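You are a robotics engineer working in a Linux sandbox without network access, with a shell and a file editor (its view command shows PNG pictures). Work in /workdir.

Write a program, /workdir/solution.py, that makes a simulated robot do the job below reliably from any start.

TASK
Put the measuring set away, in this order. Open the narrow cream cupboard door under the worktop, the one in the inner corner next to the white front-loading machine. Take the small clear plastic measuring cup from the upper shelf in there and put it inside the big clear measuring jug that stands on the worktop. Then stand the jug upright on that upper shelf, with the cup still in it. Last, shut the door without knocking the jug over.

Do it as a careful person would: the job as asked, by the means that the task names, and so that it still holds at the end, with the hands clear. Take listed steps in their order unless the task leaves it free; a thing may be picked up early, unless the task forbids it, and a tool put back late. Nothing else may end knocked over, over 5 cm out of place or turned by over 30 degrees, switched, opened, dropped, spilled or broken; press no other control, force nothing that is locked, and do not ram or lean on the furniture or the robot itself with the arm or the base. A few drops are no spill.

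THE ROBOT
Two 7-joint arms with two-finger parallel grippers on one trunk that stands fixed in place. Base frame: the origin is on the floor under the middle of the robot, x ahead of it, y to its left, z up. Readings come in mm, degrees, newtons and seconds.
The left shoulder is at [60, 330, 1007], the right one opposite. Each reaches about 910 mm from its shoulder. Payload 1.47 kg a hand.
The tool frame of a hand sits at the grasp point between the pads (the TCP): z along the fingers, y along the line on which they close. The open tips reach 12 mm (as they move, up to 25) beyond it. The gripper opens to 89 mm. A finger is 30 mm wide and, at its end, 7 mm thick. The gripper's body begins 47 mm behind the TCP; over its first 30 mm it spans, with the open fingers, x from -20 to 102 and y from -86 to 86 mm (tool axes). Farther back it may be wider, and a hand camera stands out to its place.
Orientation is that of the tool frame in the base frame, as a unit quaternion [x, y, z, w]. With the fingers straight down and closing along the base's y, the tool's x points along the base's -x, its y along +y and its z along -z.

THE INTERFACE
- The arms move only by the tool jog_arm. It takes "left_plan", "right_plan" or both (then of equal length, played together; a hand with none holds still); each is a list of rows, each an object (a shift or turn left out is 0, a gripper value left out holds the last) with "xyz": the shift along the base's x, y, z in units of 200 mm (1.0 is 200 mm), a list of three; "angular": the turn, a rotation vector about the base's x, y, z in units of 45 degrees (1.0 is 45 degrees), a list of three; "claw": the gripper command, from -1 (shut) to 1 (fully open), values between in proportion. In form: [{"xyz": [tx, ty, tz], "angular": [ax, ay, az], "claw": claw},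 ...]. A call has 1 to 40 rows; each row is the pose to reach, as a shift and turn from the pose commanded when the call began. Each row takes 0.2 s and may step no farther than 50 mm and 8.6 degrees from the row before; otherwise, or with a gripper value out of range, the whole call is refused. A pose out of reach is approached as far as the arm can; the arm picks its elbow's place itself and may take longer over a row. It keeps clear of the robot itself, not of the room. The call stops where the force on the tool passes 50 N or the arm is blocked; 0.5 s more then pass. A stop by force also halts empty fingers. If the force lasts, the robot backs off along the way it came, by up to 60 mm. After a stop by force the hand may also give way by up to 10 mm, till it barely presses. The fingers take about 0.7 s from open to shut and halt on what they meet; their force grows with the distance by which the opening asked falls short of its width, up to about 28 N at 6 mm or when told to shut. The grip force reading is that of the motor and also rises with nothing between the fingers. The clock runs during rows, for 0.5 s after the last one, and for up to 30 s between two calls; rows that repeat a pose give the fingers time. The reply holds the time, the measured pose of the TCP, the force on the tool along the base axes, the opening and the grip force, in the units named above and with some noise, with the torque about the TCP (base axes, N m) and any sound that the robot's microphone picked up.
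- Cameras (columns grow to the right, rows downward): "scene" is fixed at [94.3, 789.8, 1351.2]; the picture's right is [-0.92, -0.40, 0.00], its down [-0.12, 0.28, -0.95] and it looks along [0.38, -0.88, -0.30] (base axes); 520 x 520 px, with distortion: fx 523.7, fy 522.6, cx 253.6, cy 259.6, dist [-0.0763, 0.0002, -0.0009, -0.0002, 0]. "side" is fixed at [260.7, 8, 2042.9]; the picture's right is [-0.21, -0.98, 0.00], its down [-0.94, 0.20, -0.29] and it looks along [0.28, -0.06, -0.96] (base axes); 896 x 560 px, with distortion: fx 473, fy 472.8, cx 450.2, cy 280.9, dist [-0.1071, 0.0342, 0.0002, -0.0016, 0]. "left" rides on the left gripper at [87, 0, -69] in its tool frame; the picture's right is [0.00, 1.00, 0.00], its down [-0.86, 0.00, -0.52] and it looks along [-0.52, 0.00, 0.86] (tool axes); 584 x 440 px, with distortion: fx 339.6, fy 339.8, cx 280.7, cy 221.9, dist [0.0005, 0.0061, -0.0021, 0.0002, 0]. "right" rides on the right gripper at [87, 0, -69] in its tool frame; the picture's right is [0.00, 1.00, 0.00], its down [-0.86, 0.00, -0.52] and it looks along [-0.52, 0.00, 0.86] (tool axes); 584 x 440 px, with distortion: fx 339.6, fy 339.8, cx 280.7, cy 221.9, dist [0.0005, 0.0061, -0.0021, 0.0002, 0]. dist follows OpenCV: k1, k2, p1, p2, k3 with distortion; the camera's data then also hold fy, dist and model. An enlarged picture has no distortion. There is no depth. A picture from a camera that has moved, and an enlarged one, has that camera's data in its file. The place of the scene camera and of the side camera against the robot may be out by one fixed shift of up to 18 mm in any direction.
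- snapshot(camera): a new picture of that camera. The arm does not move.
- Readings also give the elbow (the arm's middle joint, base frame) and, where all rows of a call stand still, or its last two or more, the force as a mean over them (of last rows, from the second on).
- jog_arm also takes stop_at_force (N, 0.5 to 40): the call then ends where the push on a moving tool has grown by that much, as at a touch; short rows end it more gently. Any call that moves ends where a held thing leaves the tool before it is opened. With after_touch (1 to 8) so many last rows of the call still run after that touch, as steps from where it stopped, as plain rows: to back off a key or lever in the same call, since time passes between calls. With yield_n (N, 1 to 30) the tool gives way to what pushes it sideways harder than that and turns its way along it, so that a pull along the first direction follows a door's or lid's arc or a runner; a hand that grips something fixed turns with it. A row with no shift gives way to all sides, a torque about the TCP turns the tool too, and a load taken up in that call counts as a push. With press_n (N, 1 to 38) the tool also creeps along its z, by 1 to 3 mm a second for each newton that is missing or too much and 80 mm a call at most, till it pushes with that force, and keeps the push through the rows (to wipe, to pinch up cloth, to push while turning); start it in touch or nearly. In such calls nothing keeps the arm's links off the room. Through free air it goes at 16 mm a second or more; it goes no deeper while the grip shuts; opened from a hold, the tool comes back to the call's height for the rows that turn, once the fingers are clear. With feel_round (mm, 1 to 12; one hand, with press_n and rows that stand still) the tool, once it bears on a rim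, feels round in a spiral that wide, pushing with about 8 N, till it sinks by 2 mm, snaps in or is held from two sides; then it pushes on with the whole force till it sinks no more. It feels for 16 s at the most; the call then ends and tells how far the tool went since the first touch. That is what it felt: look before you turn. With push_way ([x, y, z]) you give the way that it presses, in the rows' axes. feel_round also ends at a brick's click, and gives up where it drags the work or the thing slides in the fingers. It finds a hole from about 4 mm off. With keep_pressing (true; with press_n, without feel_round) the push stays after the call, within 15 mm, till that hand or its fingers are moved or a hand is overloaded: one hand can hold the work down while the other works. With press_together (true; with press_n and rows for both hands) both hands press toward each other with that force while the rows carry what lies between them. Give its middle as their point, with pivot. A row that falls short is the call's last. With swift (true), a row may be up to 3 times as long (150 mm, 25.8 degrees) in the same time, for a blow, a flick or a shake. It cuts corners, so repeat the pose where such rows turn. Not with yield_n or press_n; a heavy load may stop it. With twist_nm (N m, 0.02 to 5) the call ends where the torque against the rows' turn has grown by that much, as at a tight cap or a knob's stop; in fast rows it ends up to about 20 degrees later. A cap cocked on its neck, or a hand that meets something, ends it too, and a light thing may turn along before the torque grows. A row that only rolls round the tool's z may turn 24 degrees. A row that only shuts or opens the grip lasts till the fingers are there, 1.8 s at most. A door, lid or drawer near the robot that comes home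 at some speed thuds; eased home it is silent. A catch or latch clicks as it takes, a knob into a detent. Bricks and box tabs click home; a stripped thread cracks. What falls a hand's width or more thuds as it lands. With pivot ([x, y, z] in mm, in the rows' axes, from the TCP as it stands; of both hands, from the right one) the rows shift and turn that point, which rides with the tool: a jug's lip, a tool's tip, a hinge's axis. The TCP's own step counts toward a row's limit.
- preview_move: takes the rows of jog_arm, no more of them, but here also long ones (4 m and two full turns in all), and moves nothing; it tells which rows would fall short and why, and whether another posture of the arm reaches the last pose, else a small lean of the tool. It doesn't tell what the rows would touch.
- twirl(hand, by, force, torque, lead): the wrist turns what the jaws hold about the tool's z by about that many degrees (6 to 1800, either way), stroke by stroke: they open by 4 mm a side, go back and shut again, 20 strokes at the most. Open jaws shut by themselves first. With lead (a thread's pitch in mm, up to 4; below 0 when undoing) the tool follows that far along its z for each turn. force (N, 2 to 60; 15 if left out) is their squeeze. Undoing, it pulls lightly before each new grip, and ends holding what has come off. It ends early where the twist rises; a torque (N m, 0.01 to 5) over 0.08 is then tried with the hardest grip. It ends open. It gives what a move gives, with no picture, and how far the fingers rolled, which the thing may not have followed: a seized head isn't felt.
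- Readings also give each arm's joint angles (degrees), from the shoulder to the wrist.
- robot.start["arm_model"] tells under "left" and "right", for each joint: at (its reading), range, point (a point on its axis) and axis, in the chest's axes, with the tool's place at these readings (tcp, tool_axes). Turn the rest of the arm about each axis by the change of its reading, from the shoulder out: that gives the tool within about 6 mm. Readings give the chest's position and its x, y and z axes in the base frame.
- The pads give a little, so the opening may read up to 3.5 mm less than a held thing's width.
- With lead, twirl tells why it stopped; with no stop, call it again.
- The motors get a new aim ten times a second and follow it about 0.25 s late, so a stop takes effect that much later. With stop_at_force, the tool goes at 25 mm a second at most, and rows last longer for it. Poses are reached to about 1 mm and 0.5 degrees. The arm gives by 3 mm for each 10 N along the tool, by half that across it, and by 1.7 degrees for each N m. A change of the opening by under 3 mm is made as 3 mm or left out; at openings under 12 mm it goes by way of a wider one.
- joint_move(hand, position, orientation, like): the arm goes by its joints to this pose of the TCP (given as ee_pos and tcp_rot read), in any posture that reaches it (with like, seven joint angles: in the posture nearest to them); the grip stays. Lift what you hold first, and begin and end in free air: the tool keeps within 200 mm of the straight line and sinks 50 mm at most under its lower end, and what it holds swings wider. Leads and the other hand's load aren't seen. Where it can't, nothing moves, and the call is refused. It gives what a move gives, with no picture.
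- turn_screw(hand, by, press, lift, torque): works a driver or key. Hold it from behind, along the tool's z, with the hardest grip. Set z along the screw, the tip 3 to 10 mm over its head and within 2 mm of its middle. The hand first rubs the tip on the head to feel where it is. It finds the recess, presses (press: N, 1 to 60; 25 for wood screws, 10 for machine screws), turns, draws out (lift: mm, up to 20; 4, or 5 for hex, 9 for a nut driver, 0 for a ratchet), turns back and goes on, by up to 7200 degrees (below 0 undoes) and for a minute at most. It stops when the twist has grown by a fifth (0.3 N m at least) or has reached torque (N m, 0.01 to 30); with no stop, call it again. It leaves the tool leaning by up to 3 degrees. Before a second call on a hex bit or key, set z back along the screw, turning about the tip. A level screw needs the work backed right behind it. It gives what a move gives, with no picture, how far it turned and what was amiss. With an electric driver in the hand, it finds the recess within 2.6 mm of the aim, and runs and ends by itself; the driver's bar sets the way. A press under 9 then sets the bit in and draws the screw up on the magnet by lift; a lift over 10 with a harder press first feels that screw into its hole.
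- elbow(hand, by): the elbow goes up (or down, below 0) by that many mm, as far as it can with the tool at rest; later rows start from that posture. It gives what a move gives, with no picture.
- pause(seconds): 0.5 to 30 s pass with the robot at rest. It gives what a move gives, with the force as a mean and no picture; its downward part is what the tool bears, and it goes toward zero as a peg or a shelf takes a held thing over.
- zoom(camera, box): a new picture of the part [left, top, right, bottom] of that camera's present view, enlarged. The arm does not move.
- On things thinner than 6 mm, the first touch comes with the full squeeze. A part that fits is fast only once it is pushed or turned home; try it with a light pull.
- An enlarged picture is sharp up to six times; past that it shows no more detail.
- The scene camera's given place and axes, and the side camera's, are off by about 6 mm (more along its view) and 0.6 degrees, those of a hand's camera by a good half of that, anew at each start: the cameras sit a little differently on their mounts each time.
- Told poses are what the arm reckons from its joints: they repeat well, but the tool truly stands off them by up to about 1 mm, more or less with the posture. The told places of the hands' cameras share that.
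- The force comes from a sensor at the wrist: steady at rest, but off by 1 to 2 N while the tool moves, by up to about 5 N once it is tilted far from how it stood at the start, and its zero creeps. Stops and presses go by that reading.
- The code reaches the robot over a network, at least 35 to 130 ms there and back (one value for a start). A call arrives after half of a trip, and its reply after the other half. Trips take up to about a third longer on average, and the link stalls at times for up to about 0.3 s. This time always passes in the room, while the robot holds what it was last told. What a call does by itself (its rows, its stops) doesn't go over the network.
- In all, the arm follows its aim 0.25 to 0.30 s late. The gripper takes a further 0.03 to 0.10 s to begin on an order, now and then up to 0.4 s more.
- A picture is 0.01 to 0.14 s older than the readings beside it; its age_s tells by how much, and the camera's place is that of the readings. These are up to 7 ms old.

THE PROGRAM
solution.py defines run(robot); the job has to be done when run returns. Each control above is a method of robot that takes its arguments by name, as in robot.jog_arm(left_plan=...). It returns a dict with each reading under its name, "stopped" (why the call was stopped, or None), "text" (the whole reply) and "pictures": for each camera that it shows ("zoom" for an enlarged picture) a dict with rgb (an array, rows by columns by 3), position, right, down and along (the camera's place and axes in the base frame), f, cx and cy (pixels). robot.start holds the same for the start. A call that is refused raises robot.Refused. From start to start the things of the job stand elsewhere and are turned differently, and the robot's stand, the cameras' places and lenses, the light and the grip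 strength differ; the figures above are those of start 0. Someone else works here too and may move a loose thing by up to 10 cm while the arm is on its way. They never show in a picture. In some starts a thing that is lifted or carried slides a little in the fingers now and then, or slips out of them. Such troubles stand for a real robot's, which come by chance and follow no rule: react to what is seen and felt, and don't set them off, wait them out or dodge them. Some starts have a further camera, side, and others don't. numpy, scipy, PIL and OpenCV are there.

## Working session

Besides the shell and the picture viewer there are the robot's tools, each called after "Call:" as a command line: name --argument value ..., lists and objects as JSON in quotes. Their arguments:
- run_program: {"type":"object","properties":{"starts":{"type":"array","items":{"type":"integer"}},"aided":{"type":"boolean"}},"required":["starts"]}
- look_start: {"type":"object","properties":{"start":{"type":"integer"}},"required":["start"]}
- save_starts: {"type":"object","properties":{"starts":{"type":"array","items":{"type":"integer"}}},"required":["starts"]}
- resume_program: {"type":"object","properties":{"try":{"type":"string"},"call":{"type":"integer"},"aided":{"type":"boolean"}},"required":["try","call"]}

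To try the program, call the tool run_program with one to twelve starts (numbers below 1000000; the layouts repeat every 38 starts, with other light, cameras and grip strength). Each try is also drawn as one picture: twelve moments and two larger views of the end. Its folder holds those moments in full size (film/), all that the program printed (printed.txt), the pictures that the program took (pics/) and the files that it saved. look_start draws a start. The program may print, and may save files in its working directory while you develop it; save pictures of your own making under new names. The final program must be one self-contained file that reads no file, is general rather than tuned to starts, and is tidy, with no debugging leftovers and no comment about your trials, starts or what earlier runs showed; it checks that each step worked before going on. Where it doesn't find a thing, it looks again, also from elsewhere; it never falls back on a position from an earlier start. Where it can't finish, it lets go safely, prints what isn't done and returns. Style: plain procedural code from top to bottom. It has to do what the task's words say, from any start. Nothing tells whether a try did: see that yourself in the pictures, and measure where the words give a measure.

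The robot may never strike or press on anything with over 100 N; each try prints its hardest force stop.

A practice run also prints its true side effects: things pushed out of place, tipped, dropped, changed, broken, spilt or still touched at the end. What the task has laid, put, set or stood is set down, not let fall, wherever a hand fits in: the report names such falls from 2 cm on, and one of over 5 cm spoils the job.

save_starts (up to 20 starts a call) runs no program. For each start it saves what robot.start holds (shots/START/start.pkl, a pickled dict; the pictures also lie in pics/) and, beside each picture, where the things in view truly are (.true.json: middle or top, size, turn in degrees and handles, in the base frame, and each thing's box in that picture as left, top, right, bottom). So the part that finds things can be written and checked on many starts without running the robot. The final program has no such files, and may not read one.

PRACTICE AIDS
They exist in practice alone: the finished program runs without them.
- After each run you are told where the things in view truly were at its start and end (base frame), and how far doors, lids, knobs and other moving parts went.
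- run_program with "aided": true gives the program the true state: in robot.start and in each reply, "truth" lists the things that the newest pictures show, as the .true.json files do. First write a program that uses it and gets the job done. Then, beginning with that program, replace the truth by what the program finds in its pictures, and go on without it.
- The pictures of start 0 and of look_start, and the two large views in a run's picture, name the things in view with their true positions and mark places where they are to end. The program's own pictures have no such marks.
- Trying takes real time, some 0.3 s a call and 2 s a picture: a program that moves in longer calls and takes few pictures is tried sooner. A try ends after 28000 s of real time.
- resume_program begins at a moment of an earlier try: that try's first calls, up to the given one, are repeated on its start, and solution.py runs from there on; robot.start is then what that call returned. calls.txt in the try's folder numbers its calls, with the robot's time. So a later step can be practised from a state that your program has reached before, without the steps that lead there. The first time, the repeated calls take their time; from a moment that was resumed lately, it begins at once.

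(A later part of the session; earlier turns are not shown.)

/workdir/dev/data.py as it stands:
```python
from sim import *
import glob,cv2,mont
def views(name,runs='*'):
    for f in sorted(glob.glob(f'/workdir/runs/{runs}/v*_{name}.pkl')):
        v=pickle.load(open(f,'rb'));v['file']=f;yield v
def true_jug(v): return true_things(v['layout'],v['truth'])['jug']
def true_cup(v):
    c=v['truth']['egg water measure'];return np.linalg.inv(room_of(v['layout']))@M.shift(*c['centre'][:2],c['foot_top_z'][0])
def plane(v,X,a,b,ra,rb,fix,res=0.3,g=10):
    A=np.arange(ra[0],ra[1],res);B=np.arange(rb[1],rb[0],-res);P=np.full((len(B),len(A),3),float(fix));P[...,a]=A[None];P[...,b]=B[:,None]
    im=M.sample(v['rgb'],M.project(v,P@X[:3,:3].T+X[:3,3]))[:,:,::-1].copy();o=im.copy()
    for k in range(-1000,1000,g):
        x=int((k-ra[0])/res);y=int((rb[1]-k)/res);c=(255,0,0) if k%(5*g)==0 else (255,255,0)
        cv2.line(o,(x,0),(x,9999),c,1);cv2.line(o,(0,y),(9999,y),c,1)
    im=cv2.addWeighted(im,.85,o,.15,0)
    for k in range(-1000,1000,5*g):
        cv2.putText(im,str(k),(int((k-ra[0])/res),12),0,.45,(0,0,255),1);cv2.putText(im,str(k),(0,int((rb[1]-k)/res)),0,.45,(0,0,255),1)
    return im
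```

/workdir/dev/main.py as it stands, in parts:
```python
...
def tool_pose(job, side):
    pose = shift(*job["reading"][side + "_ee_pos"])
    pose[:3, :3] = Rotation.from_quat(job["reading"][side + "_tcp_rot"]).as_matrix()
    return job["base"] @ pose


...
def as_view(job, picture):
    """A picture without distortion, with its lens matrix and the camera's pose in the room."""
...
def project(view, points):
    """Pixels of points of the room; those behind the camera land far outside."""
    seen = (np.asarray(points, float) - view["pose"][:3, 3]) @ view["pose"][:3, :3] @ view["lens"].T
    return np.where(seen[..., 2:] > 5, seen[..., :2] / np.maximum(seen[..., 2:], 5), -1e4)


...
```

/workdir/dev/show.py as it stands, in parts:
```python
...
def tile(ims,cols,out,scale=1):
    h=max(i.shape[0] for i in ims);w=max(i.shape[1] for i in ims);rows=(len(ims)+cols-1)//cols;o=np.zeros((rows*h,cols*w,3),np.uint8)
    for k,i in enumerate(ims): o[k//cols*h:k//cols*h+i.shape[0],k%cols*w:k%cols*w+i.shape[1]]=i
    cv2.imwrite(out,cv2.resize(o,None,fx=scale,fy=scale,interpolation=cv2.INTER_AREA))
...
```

```bash
cd /workdir/dev; cat sim.py vis.py show.py mont.py c1.py; cat cups.py | head -c 1500; ls /workdir/runs | tr '\n' ' '; du -sh /workdir/runs; df -h /workdir | tail -1
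```

```text
"""Kinematic stand-in for offline plan tests."""
import pickle,time,numpy as np,vis
import main as M
from scipy.spatial.transform import Rotation as Rot
def room_of(s):
    O,R=vis.kframe(s);X=np.eye(4);X[:3,:3]=R;X[:3,3]=O;return X
def new_job(robot,s):
    st=pickle.load(open(f'/workdir/shots/{s%38}/start.pkl','rb'))
    job={'robot':robot,'start':st,'reading':robot.start,'random':np.random.default_rng(s),'door':0.0,'things':{},'unseen':[],'held':None,'held gap':0,'travel gap':89,'parked':set(),'stock':{},'worker':None,'restaged':0,'turning over':False,'trodden':{h:[robot.start[h+'_joint angles']] for h in M.SIDES}}
    M.set_room(job,room_of(s));return job
class Fake:
    class Refused(Exception): pass
    def __init__(s,n):
        s.start=pickle.load(open(f'/workdir/shots/{n}/start.pkl','rb'));s.arms={h:M.upright_arm(s.start,h) for h in M.SIDES};s.r=dict(s.start);s.width=0;s.calls=0
    def put(s,h,q):
        X=M.forward(s.arms[h],q[None])[0][0];s.r[h+'_joint angles']=q.tolist();s.r[h+'_ee_pos']=X[:3,3].tolist();s.r[h+'_tcp_rot']=Rot.from_matrix(X[:3,:3]).as_quat().tolist()
    def jog_arm(s,**kw):
        s.r=r=dict(s.r);s.calls+=1;r['stopped']=None
        for h in s.arms:
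            if h+'_plan' not in kw: continue
            rows=kw[h+'_plan'];p=np.array(r[h+'_ee_pos']);T=Rot.from_quat(r[h+'_tcp_rot']).as_matrix()
            X=M.shift(*np.array([p+200*np.array(x.get('xyz',[0,0,0])) for x in [{}]+rows]).T);X[:,:3,:3]=[Rot.from_rotvec(45.*np.array(x.get('angular',[0,0,0])),degrees=True).as_matrix()@T for x in [{}]+rows]
            a,b=M.difference(X[:-1],X[1:]);assert len(rows)<=40 and np.linalg.norm(a,axis=1).max()<=50 and np.linalg.norm(b,axis=1).max()<=8.6
            s.put(h,M.follow(s.arms[h],np.array(r[h+'_joint angles']),X[None])[0][0,-1]);r['clock']=round(r['clock']+.2*len(rows)+.6,1)
            if 'claw' in rows[-1]: r[h+'_finger_gap']=max(s.width,(rows[-1]['claw']+1)*44.5)
        return r
    def elbow(s,hand,by):
        s.r=dict(s.r);a=s.arms[hand];q=np.array(s.r[hand+'_joint angles']);A=np.linspace(-120,120,241);s.calls+=1
        Q=M.old_swing(a,np.tile(q,(241,1)),A)[0][:,-1];s.put(hand,Q[np.argmin(np.abs(M.elbow_height(a,Q)-M.elbow_height(a,q[None])-by+4*np.sign(by)))]);s.r['clock']+=1.1;return s.r

def true_things(s,T=None):
    T=T or vis.truth(s);B=np.linalg.inv(room_of(s));out={}
    if 'measuring jug' in T:
        j=T['measuring jug'];c=np.array(j['centre'],float);h=np.array(j['handles'][0],float)
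        out['jug']=B@M.shift(c[0],c[1],936)@M.spin('z',np.degrees(np.arctan2(*(h-c)[1::-1])))@M.shift(x=-14)
    if 'potted thyme' in T: out['plant']=B@M.shift(*T['potted thyme']['centre'][:2],936)
    return out
exec('''def old_swing(arm, joints, amounts, steps=4):
    """The postures gone through as the elbow is raised (or lowered) by so many degrees of joint motion."""
    poses = forward(arm, joints)[0][:, None]
    postures, eases = [], []
    for _ in range(steps):
        free = raising(arm, joints)
        ahead = joints + free * amounts[:, None] / steps
        steep = elbow_height(arm, ahead + free) - elbow_height(arm, ahead) > 0.02
        steep &= elbow_height(arm, joints + free) - elbow_height(arm, joints) > 0.02
        posture, ease = follow(arm, np.where(steep[:, None], ahead, joints), poses)
        joints = posture[:, 0]
        postures.append(joints)
        eases.append(ease[:, 0])
    return np.stack(postures, 1), np.stack(eases, 1)


''',M.__dict__)
def route_least(job,side,r):
    P=r['postures'];arm=job['arms'][side];m=M.follow(arm,P[:-1],M.leg_poses(job,side,P[:-1],P[1:]))
    p,e=(np.concatenate(x,1) for x in zip(m,M.swing(arm,m[0][:,-1],P[1:])));room,l=M.free_margins(job,side,p,e)
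    return np.round(room.min(1)).astype(int).tolist(),round(l.sum())
import pickle, json, glob, numpy as np, cv2
def loadpic(path):
    c=json.load(open(path[:-4]+'.json'))
    for k in ('position','right','down','along'): c[k]=np.array(c[k],float)
    c['rgb']=cv2.imread(path)[:,:,::-1].copy()
    return c
def truth(s):
    T={}
    for f in glob.glob(f'/workdir/shots/{s%38}/pics/*.true.json'):
        for t in json.load(open(f))['things']: T[t['name']]=t
    return T
def rz(a):
    a=np.radians(a);return np.array([[np.cos(a),-np.sin(a),0],[np.sin(a),np.cos(a),0],[0,0,1]])
def kframe(s):
    D=truth(s)['corner cupboard door'];p=np.array(D['pivot']);h=np.array(D['handles'][0])
    a=round((np.degrees(np.arctan2(*(h-p)[1::-1]))+94.15)/5)*5
    return np.array([p[0],p[1],0]),rz(a)
def project(c,P):
    d=np.asarray(P,float)-c['position']; z=d@c['along']; x=d@c['right']/z; y=d@c['down']/z
    if 'dist' in c:
        k1,k2,p1,p2,k3=c['dist']; r=np.minimum(x*x+y*y,2.5); g=1+r*(k1+r*(k2+r*k3))
        x,y=x*g+2*p1*x*y+p2*(r+2*x*x),y*g+p1*(r+2*y*y)+2*p2*x*y
    uv=np.stack([c['f']*x+c['cx'],c.get('fy',c['f'])*y+c['cy']],-1)
    uv[z<1]=-1e4
    return uv
def rays(c,uv):
    uv=np.asarray(uv,float).reshape(-1,2)
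    K=np.array([[c['f'],0,c['cx']],[0,c.get('fy',c['f']),c['cy']],[0,0,1]])
    n=cv2.undistortPoints(uv[:,None],K,np.array(c.get('dist',[0,0,0,0,0]),float))[:,0]
    d=n[:,:1]*c['right']+n[:,1:]*c['down']+c['along']
    return d/np.linalg.norm(d,axis=1)[:,None]
def tok(c,O,R):
    c=dict(c); c['position']=R.T@(c['position']-O)
    for k in ('right','down','along'): c[k]=R.T@c[k]
    return c
def hit(c,uv,axis,val):
    d=rays(c,uv); return c['position']+d*((val-c['position'][axis])/d[:,axis])[:,None]
def ortho(c,axis,val,ha,hr,va,vr,res=1.0,grid=50):
    hs=np.arange(hr[0],hr[1],res*np.sign(hr[1]-hr[0])); vs=np.arange(vr[0],vr[1],res*np.sign(vr[1]-vr[0]))
    P=np.zeros((len(vs),len(hs),3)); P[...,axis]=val; P[...,ha]=hs[None]; P[...,va]=vs[:,None]
    uv=project(c,P).astype(np.float32)
    im=cv2.remap(np.ascontiguousarray(c['rgb'][:,:,::-1]),uv[...,0],uv[...,1],cv2.INTER_LINEAR)
    if grid:
        o=im.copy()
        for g in range(-2000,2000,grid):
            if min(hr)<=g<=max(hr):
                x=int(round(abs(g-hr[0])/res)); cv2.line(o,(x,0),(x,len(vs)),(255,255,0),1)
            if min(vr)<=g<=max(vr):
                y=int(round(abs(g-vr[0])/res)); cv2.line(o,(0,y),(len(hs),y),(255,255,0),1)
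        im=cv2.addWeighted(im,0.78,o,0.22,0)
        for g in range(-2000,2000,grid*2):
            if min(hr)<=g<=max(hr): cv2.putText(im,str(g),(int(abs(g-hr[0])/res)+1,12),0,0.4,(0,0,255),1)
            if min(vr)<=g<=max(vr): cv2.putText(im,str(g),(0,int(abs(g-vr[0])/res)-1),0,0.4,(0,0,255),1)
    return im
def triang(obs):
    A=np.zeros((3,3));b=np.zeros(3)
    for c,uv in obs:
        d=rays(c,uv)[0];M=np.eye(3)-np.outer(d,d);A+=M;b+=M@c['position']
    return np.linalg.solve(A,b)
import sys,pickle,glob,cv2,numpy as np
def tile(ims,cols,out,scale=1):
    h=max(i.shape[0] for i in ims);w=max(i.shape[1] for i in ims);rows=(len(ims)+cols-1)//cols;o=np.zeros((rows*h,cols*w,3),np.uint8)
    for k,i in enumerate(ims): o[k//cols*h:k//cols*h+i.shape[0],k%cols*w:k%cols*w+i.shape[1]]=i
    cv2.imwrite(out,cv2.resize(o,None,fx=scale,fy=scale,interpolation=cv2.INTER_AREA))
if __name__=='__main__':
    ims=[]
    for n in sys.argv[2:]:
        f=glob.glob(f'/workdir/runs/{sys.argv[1]}/v{int(n):03d}_*.pkl')[0];i=pickle.load(open(f,'rb'))['rgb'][:,:,::-1].copy();cv2.putText(i,f.split('/')[-1],(5,20),0,.6,(0,0,255),2);ims.append(i)
    tile(ims,3 if len(ims)>4 else 2,'/workdir/dev/m1.png',.9)
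import sys, cv2, numpy as np
def mont(files,out,cols,w,labels=None):
    ims=[]
    for i,f in enumerate(files):
        im=cv2.imread(f) if isinstance(f,str) else f
        h=int(im.shape[0]*w/im.shape[1])
        im=cv2.resize(im,(w,h),interpolation=cv2.INTER_AREA)
        if labels: cv2.putText(im,str(labels[i]),(5,18),0,0.6,(0,255,255),2)
        ims.append(im)
    H=max(i.shape[0] for i in ims)
    ims=[np.pad(i,((0,H-i.shape[0]),(0,0),(0,0))) for i in ims]
    while len(ims)%cols: ims.append(np.zeros_like(ims[0]))
    cv2.imwrite(out,np.vstack([np.hstack(ims[i:i+cols]) for i in range(0,len(ims),cols)]))
if __name__=='__main__':
    mont(sys.argv[4:],sys.argv[1],int(sys.argv[2]),int(sys.argv[3]),[f[-28:] for f in sys.argv[4:]])
from data import *
import show
np.set_printoptions(precision=2,suppress=True,linewidth=200)
ims=[];acc=0;rel=[]
K=np.array([[1020,0,600],[0,1020,0],[0,0,1.]])
for s in range(40):
    st=pickle.load(open(f'/workdir/shots/{s}/start.pkl','rb'));job={'base':np.eye(4),'reading':st}
    for h in M.SIDES:
        v=M.as_view(job,st['pictures'][h]);C=np.linalg.inv(M.tool_pose(job,h))@v['pose'];rel.append(np.r_[C[:3,3],M.difference(M.CAMERA,C)[1],v['lens'][0,0],v['lens'][:2,2],v['rgb'].shape[:2],st[h+'_finger_gap']])
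        im=cv2.warpPerspective(v['rgb'],K@np.linalg.inv(v['lens']),(1200,640));acc=acc+im.astype(float)
        if s<6: ims.append(v['rgb'][:,:,::-1])
rel=np.array(rel);print(rel.mean(0),rel.std(0),sep='\n')
cv2.imwrite('m2.png',(acc/80)[:,:,::-1]);show.tile(ims,4,'m1.png',.65)
CUPS={0: (211, -133), 1: (211, -175), 2: (296, -218), 3: (255, -108), 4: (148, -123), 5: (296, -106), 6: (315, -308), 7: (293, -89), 8: (293, -308), 9: (349, -306), 10: (379, -219), 11: (119, -50), 12: (328, -281), 13: (293, -120), 14: (340, -244), 15: (209, -319), 16: (337, -127), 17: (222, -315), 18: (351, -224), 19: (388, -310), 20: (200, -194), 21: (97, -105), 22: (194, -205), 23: (308, -306), 24: (110, -163), 25: (265, -124), 26: (163, -87), 27: (331, -130), 28: (242, -124), 29: (100, -252), 30: (244, -260), 31: (291, -166), 32: (281, -328), 33: (152, -153), 34: (139, -171), 35: (291, -100), 36: (210, -84), 37: (166, -278)}
PLANTS={0: (194, -436), 1: (420, -425), 2: (300, -490), 3: (300, -600), 4: (300, -470), 5: (295, -510), 6: (420, -425), 7: (290, -355), 8: (215, -430), 9: (300, -635), 10: (295, -255), 11: (230, -445), 12: (305, -575), 13: (285, -485), 14: (305, -570), 15: (290, -315), 16: (280, -470), 17: (440, -440), 18: (315, -575), 19: (300, -495), 20: (300, -275), 21: (300, -540), 22: (285, -325), 23: (300, -485), 24: (285, -510), 25: (285, -305), 26: (290, -300), 27: (305, -490), 28: (295, -540), 29: (290, -495), 30: (290, -585), 31: (300, -605), 32: (485, -435), 33: (295, -485), 34: (460, -435), 35: (295, -470), 36: (295, -500), 37: (295, -510)}
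003_start0 004_start2 005_start2 006_start18 007_start2 008_start0 009_start0 010_start0 011_start0 012_start1 013_start10 013_start13 013_start14 013_start19 013_start2 013_start22 013_start26 013_start3 013_start30 013_start6 013_start8 013_start9 014_start11 014_start12 014_start15 014_start16 014_start17 014_start18 014_start20 014_start21 014_start23 014_start4 014_start5 014_start7 015_start24 015_start25 015_start27 015_start28 015_start29 015_start31 015_start32 015_start33 015_start34 015_start35 015_start36 015_start37 016_start11 016_start4 017_start0 018_start0 019_start0 020_start1 020_start15 020_start22 020_start4 021_start22 022_start22 022_start4 023_start4 024_start4 025_start11 025_start15 025_start4 025_start5 913M	/workdir/runs
/dev/vda        252G  2.6G   79G   4% /
```

```bash
cd /workdir/runs; for n in survey jugfar knob shelf shelfzoom cupfar ajar shut jugnear cupnear inhand heldcup heldjug slipped; do echo $n $(ls */v*_$n.pkl 2>/dev/null | wc -l); done; ls /workdir/shots | wc -l; ls /workdir/shots/0/pics; cat /workdir/shots/0/pics/000_right.true.json | head -c 2500
```

```text
survey 37
jugfar 37
knob 37
shelf 37
shelfzoom 37
cupfar 37
ajar 24
shut 24
jugnear 47
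cupnear 51
inhand 15
heldcup 20
heldjug 16
slipped 2
40
000_left.json
000_left.png
000_left.true.json
000_right.json
000_right.png
000_right.true.json
000_scene.json
000_scene.png
000_scene.true.json
000_side.json
000_side.png
000_side.true.json
{"time_s": 0.0, "things": [{"name": "corner cupboard door", "centre": [604.0, -120.0, 530.0], "handles": [[478.0, -202.0, 852.0]], "moves": "turns", "axis": [0.0, 0.0, -1.0], "pivot": [729.0, 15.0, 170.0], "now": 0.0, "shut_open": [0.0, 72.0], "box": [282, 103, 411, 305]}, {"name": "measuring jug", "centre": [779.0, -139.0, 1008.0], "size": [173.0, 120.0, 145.0], "yaw": 95.0, "tilt": 0, "foot_top_z": [936.0, 1081.0], "handles": [[772.0, -59.0, 1016.0]], "box": [297, 345, 406, 452]}, {"name": "potted thyme", "centre": [558.0, -431.0, 1046.0], "size": [193.0, 198.0, 220.0], "yaw": -135.0, "tilt": 0, "foot_top_z": [936.0, 1156.0], "box": [24, 240, 208, 425]}]}
```

```bash
cd /workdir/dev; cat > c2.py <<'E'
from data import *
import show
ims=[]
for s in (0,2,9,13,26,31):
    st=pickle.load(open(f'/workdir/shots/{s}/start.pkl','rb'))
    for h in M.SIDES: 
        i=st['pictures'][h]['rgb'][:,:,::-1].copy();cv2.putText(i,f'{s}{h}',(5,20),0,.7,(0,0,255),2);ims.append(i)
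show.tile(ims,4,'m1.png',.75)
E
OMP_NUM_THREADS=1 python3 c2.py
```

```text
(no output)
```

View /workdir/dev/m1.png

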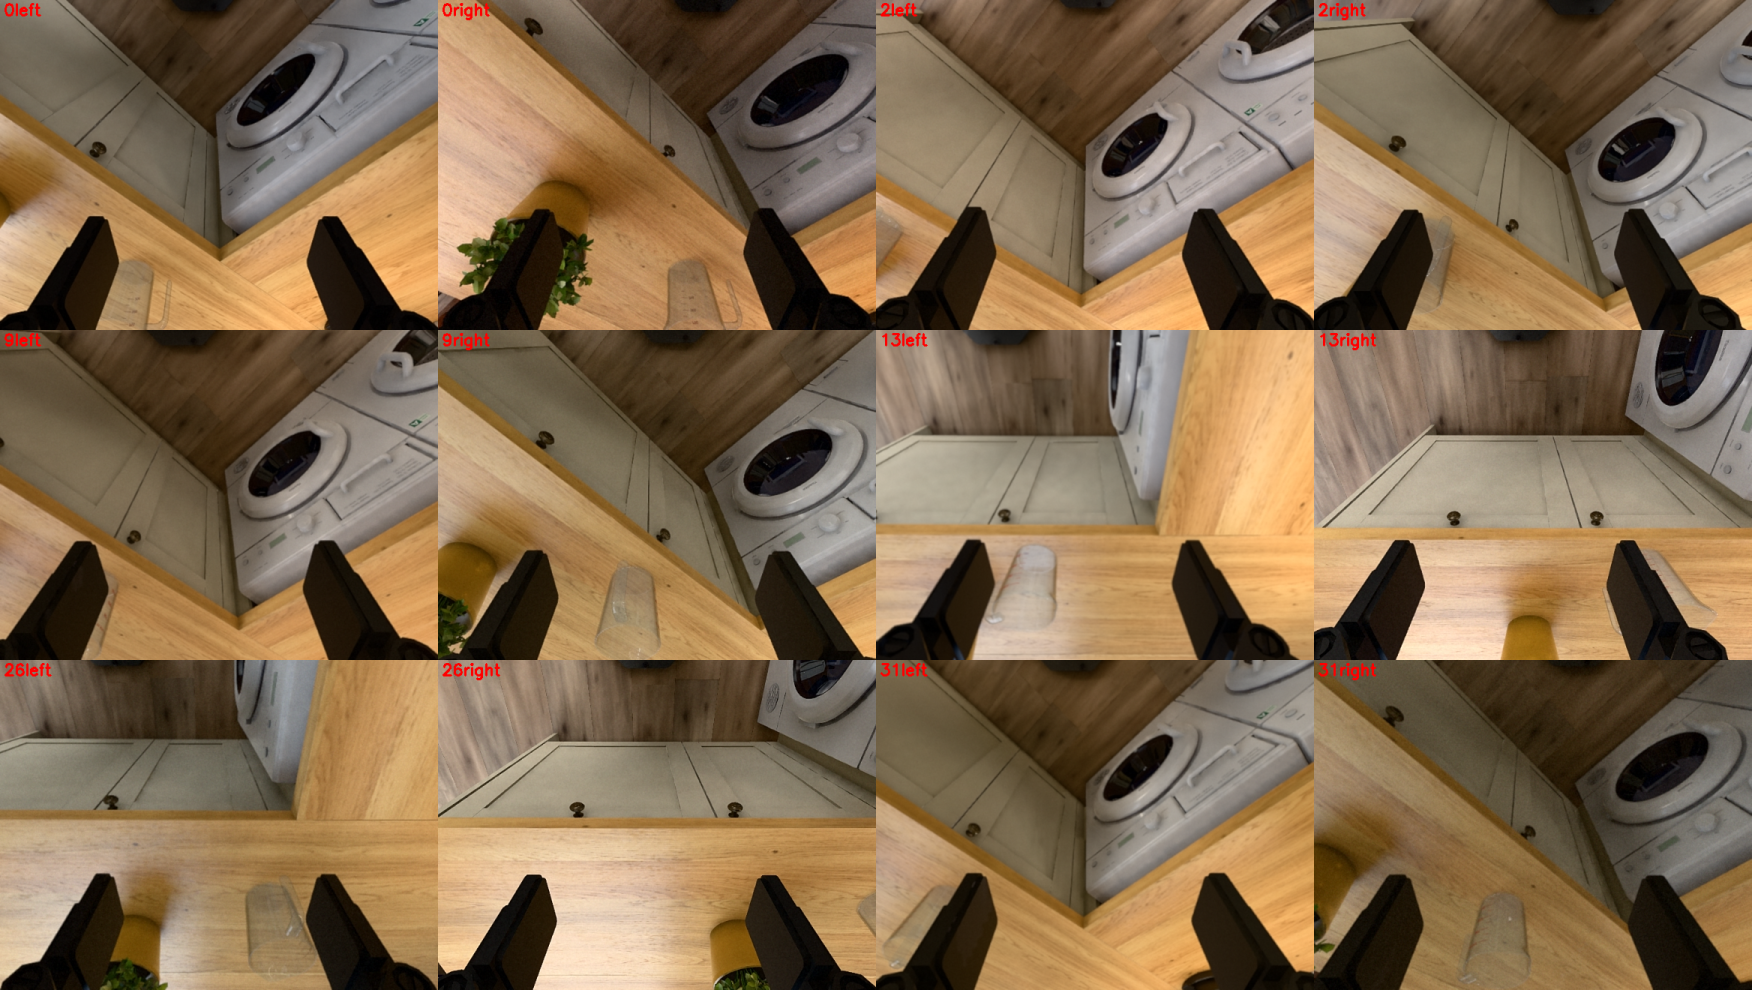

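```bash
cd /workdir/dev; cat > c3.py <<'E'
from data import *
import show
K=np.array([[1020,0,700],[0,1020,-100],[0,0,1.]]);ims=[]
for s in (0,2,9):
    st=pickle.load(open(f'/workdir/shots/{s}/start.pkl','rb'));job={'base':np.eye(4),'reading':st}
    for h in M.SIDES:
        v=M.as_view(job,st['pictures'][h]);C=np.linalg.inv(M.tool_pose(job,h))@v['pose']
        im=cv2.warpPerspective(v['rgb'],K@np.linalg.inv(v['lens']),(1400,540))[:,:,::-1].copy();im=(255*(im/255.)**.5).astype(np.uint8)
        w={'lens':K,'pose':C}
        for sg in (1,-1):
            P=M.project(w,np.array([[15,44.4*sg,-30],[15,44.4*sg,12],[-15,44.4*sg,12],[-15,44.4*sg,-30]]))
            cv2.polylines(im,[P.round().astype(np.int32)],False,(0,0,255),1)
        ims.append(im)
show.tile(ims,2,'m1.png',.65)
E
OMP_NUM_THREADS=1 python3 c3.py
```

```text
(no output)
```

View /workdir/dev/m1.png

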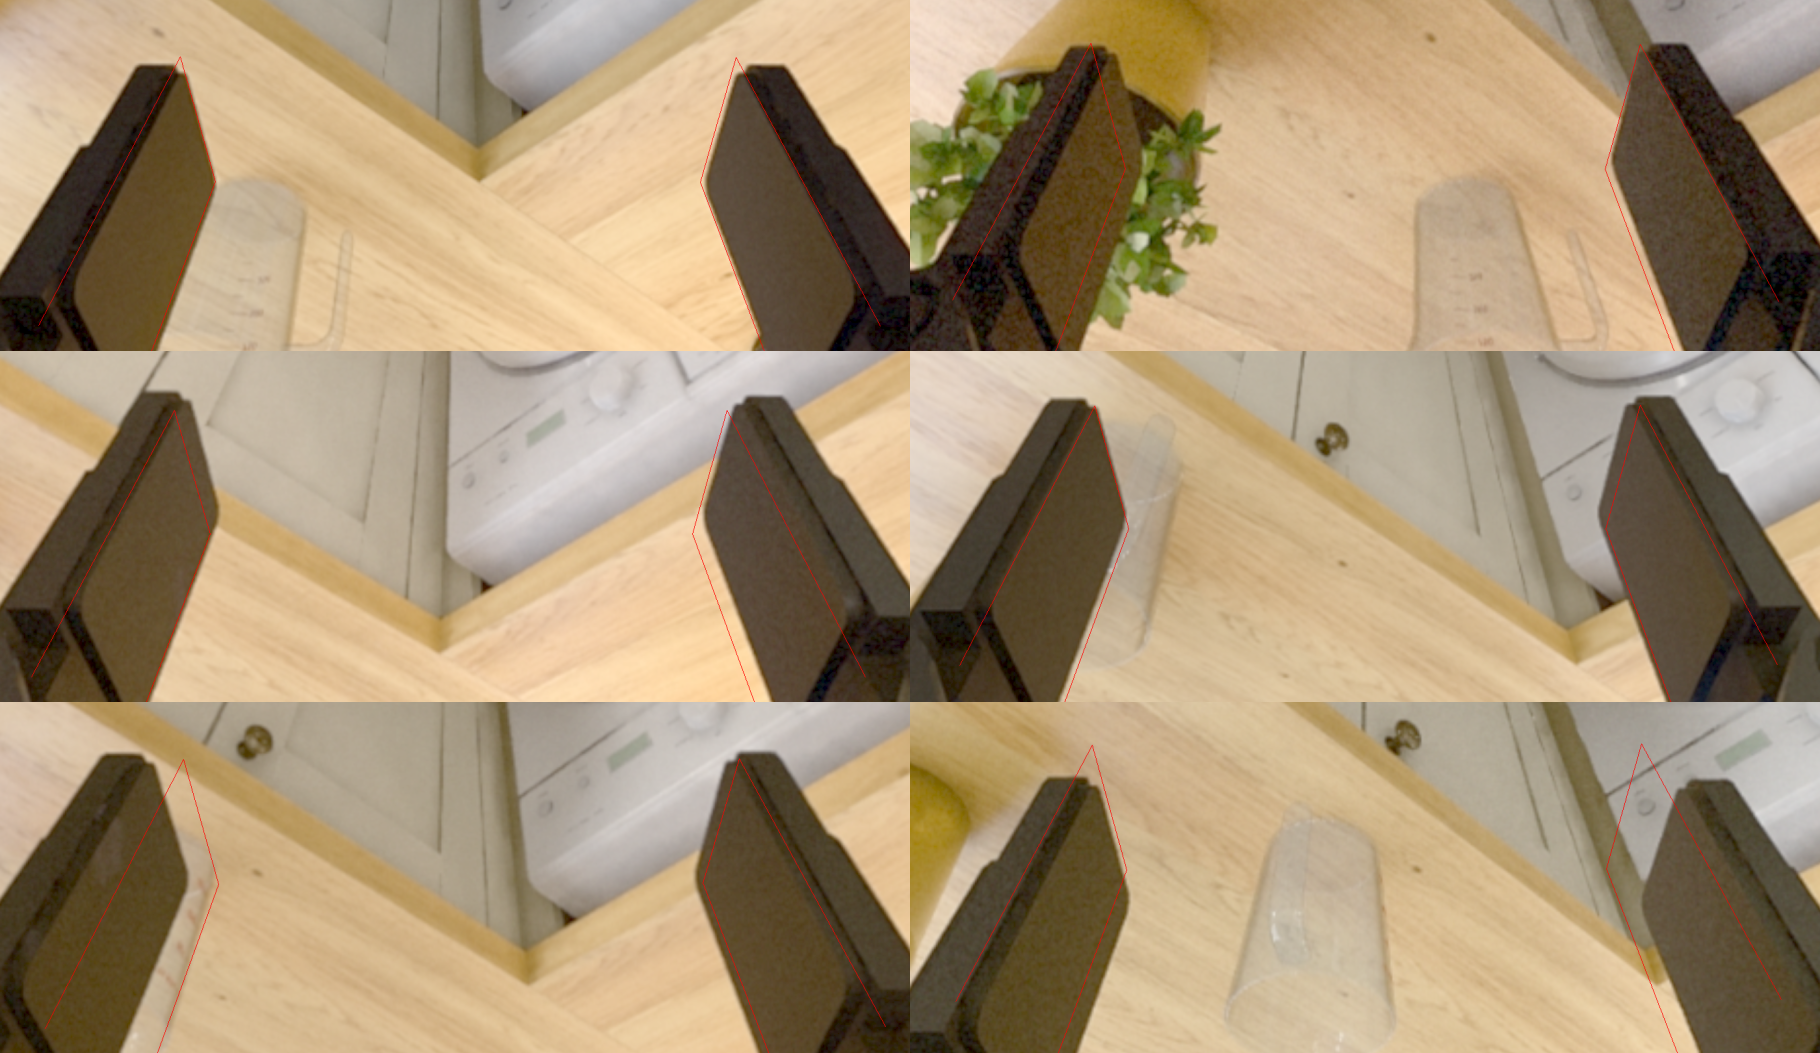

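```bash
cd /workdir/dev; cat > c4.py <<'E'
from data import *
import show,sys
ims=[]
def ch(v,w,g):
    c=np.log(cv2.GaussianBlur(v['rgb'].astype(np.float32),(0,0),1.2)+8)@np.array(w,np.float32);c=(c-np.median(c))*g+110
    return cv2.cvtColor(c.clip(0,255).astype(np.uint8),cv2.COLOR_GRAY2BGR)
L=[]
for n,r,ks in (('survey','01[3]*',(0,4)),('jugnear','025*',(0,1,2)),('cupnear','025*',(0,1,2,3)),('inhand','025*',(0,)),('heldjug','025*',(1,)),('heldcup','025*',(1,))):
    V=list(views(n,r));L+=[V[k] for k in ks]
for v in L: ims+=[v['rgb'][:,:,::-1],ch(v,(-1,0,1),300)]
show.tile(ims,6,'m1.png',.55)
E
OMP_NUM_THREADS=1 python3 c4.py
```

```text
(no output)
```

View /workdir/dev/m1.png

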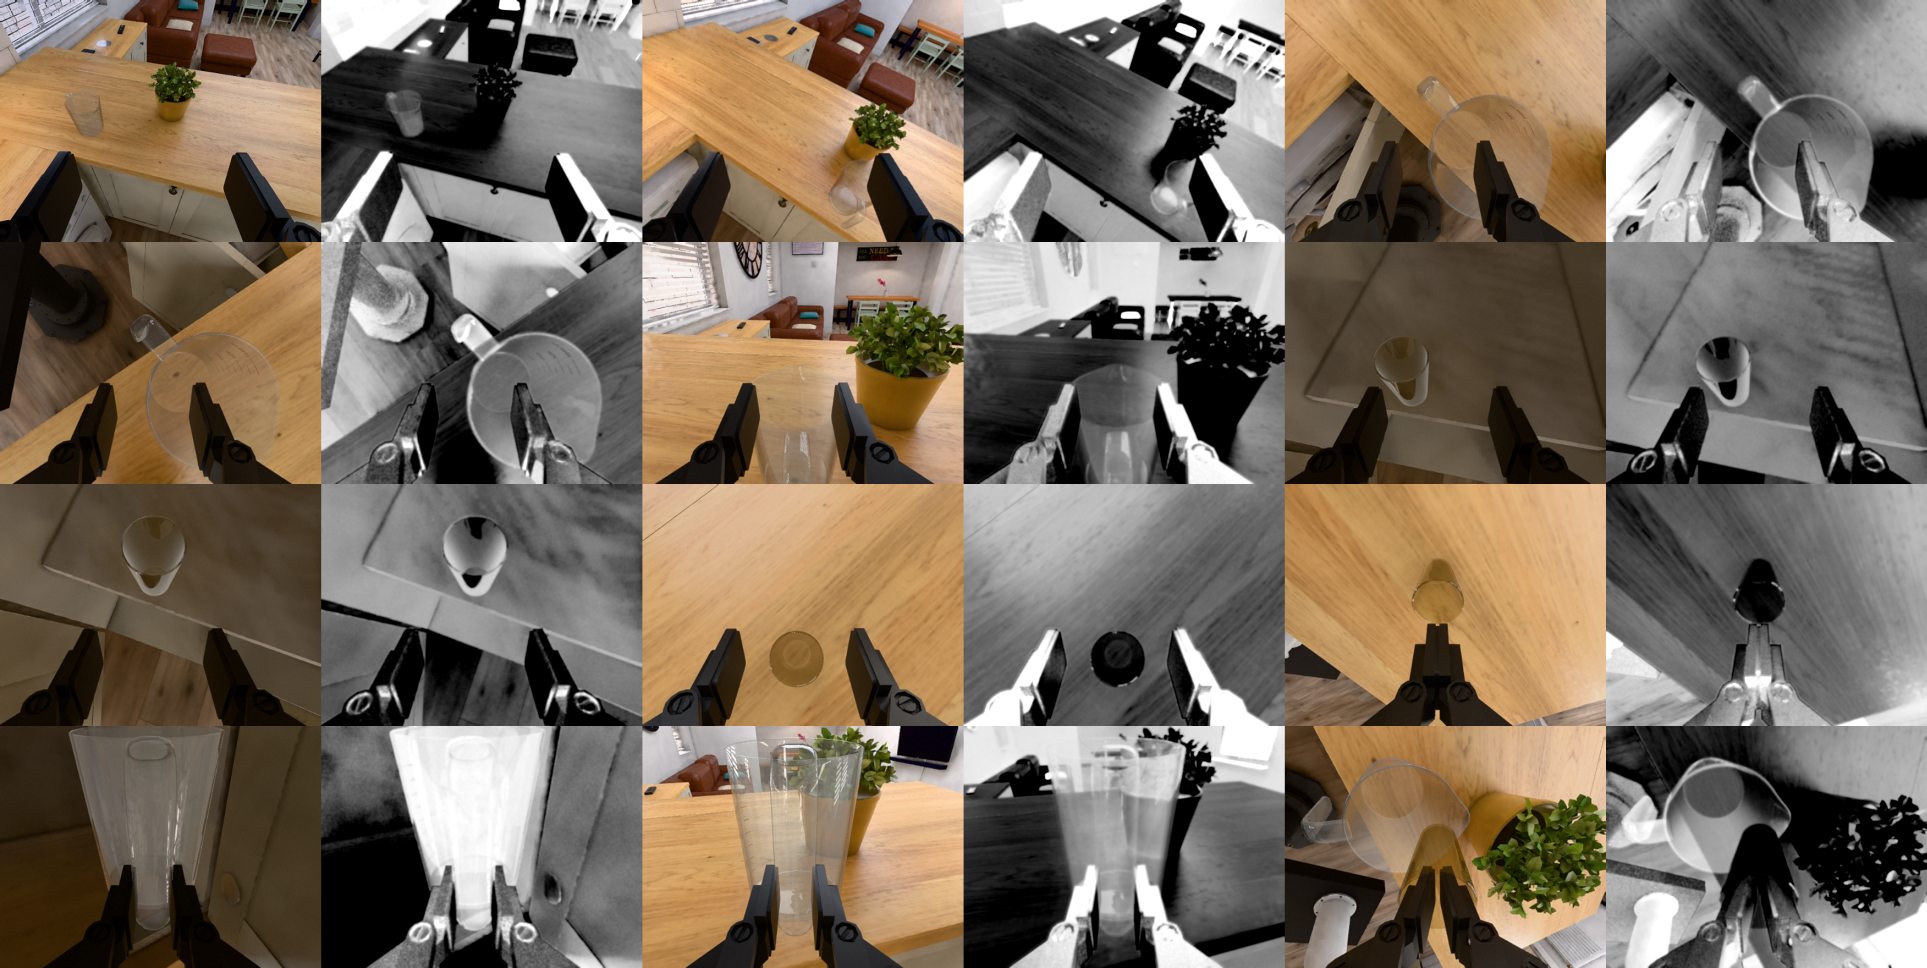

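```bash
cd /workdir/dev; cat > c5.py <<'E'
from data import *
import show,sys
ims=[]
def ch(im,w,g):
    c=np.log(cv2.GaussianBlur(im.astype(np.float32),(0,0),1.2)+8)@np.array(w,np.float32);c=(c-np.median(c))*g+110
    return cv2.cvtColor(c.clip(0,255).astype(np.uint8),cv2.COLOR_GRAY2BGR)
L=[]
for n,r,ks in (('shelfzoom','01[345]*',(0,2,4,6,9,12,15,20,30)),('cupfar','01[345]*',(1,3,7,14)),('cupnear','025*',(0,1,2,3,4,5,6,7,8,9,10,11,12,13))):
    V=list(views(n,r));L+=[V[k] for k in ks]
for v in L:
    c=true_cup(v)[:3,3]+[0,0,38];p=M.project(v,c);h=int(70*v['lens'][0,0]/np.linalg.norm(c-v['pose'][:3,3]))
    im=cv2.getRectSubPix(v['rgb'],(2*h,2*h),tuple(map(float,p)))
    ims+=[cv2.resize(i,(150,150)) for i in (im[:,:,::-1],ch(im,(-1,0,1),300),ch(im,(-1,1,0),900),ch(im,(0,1,0),300))]
show.tile(ims,12,'m1.png',1)
E
OMP_NUM_THREADS=1 python3 c5.py
```

```text
(no output)
```

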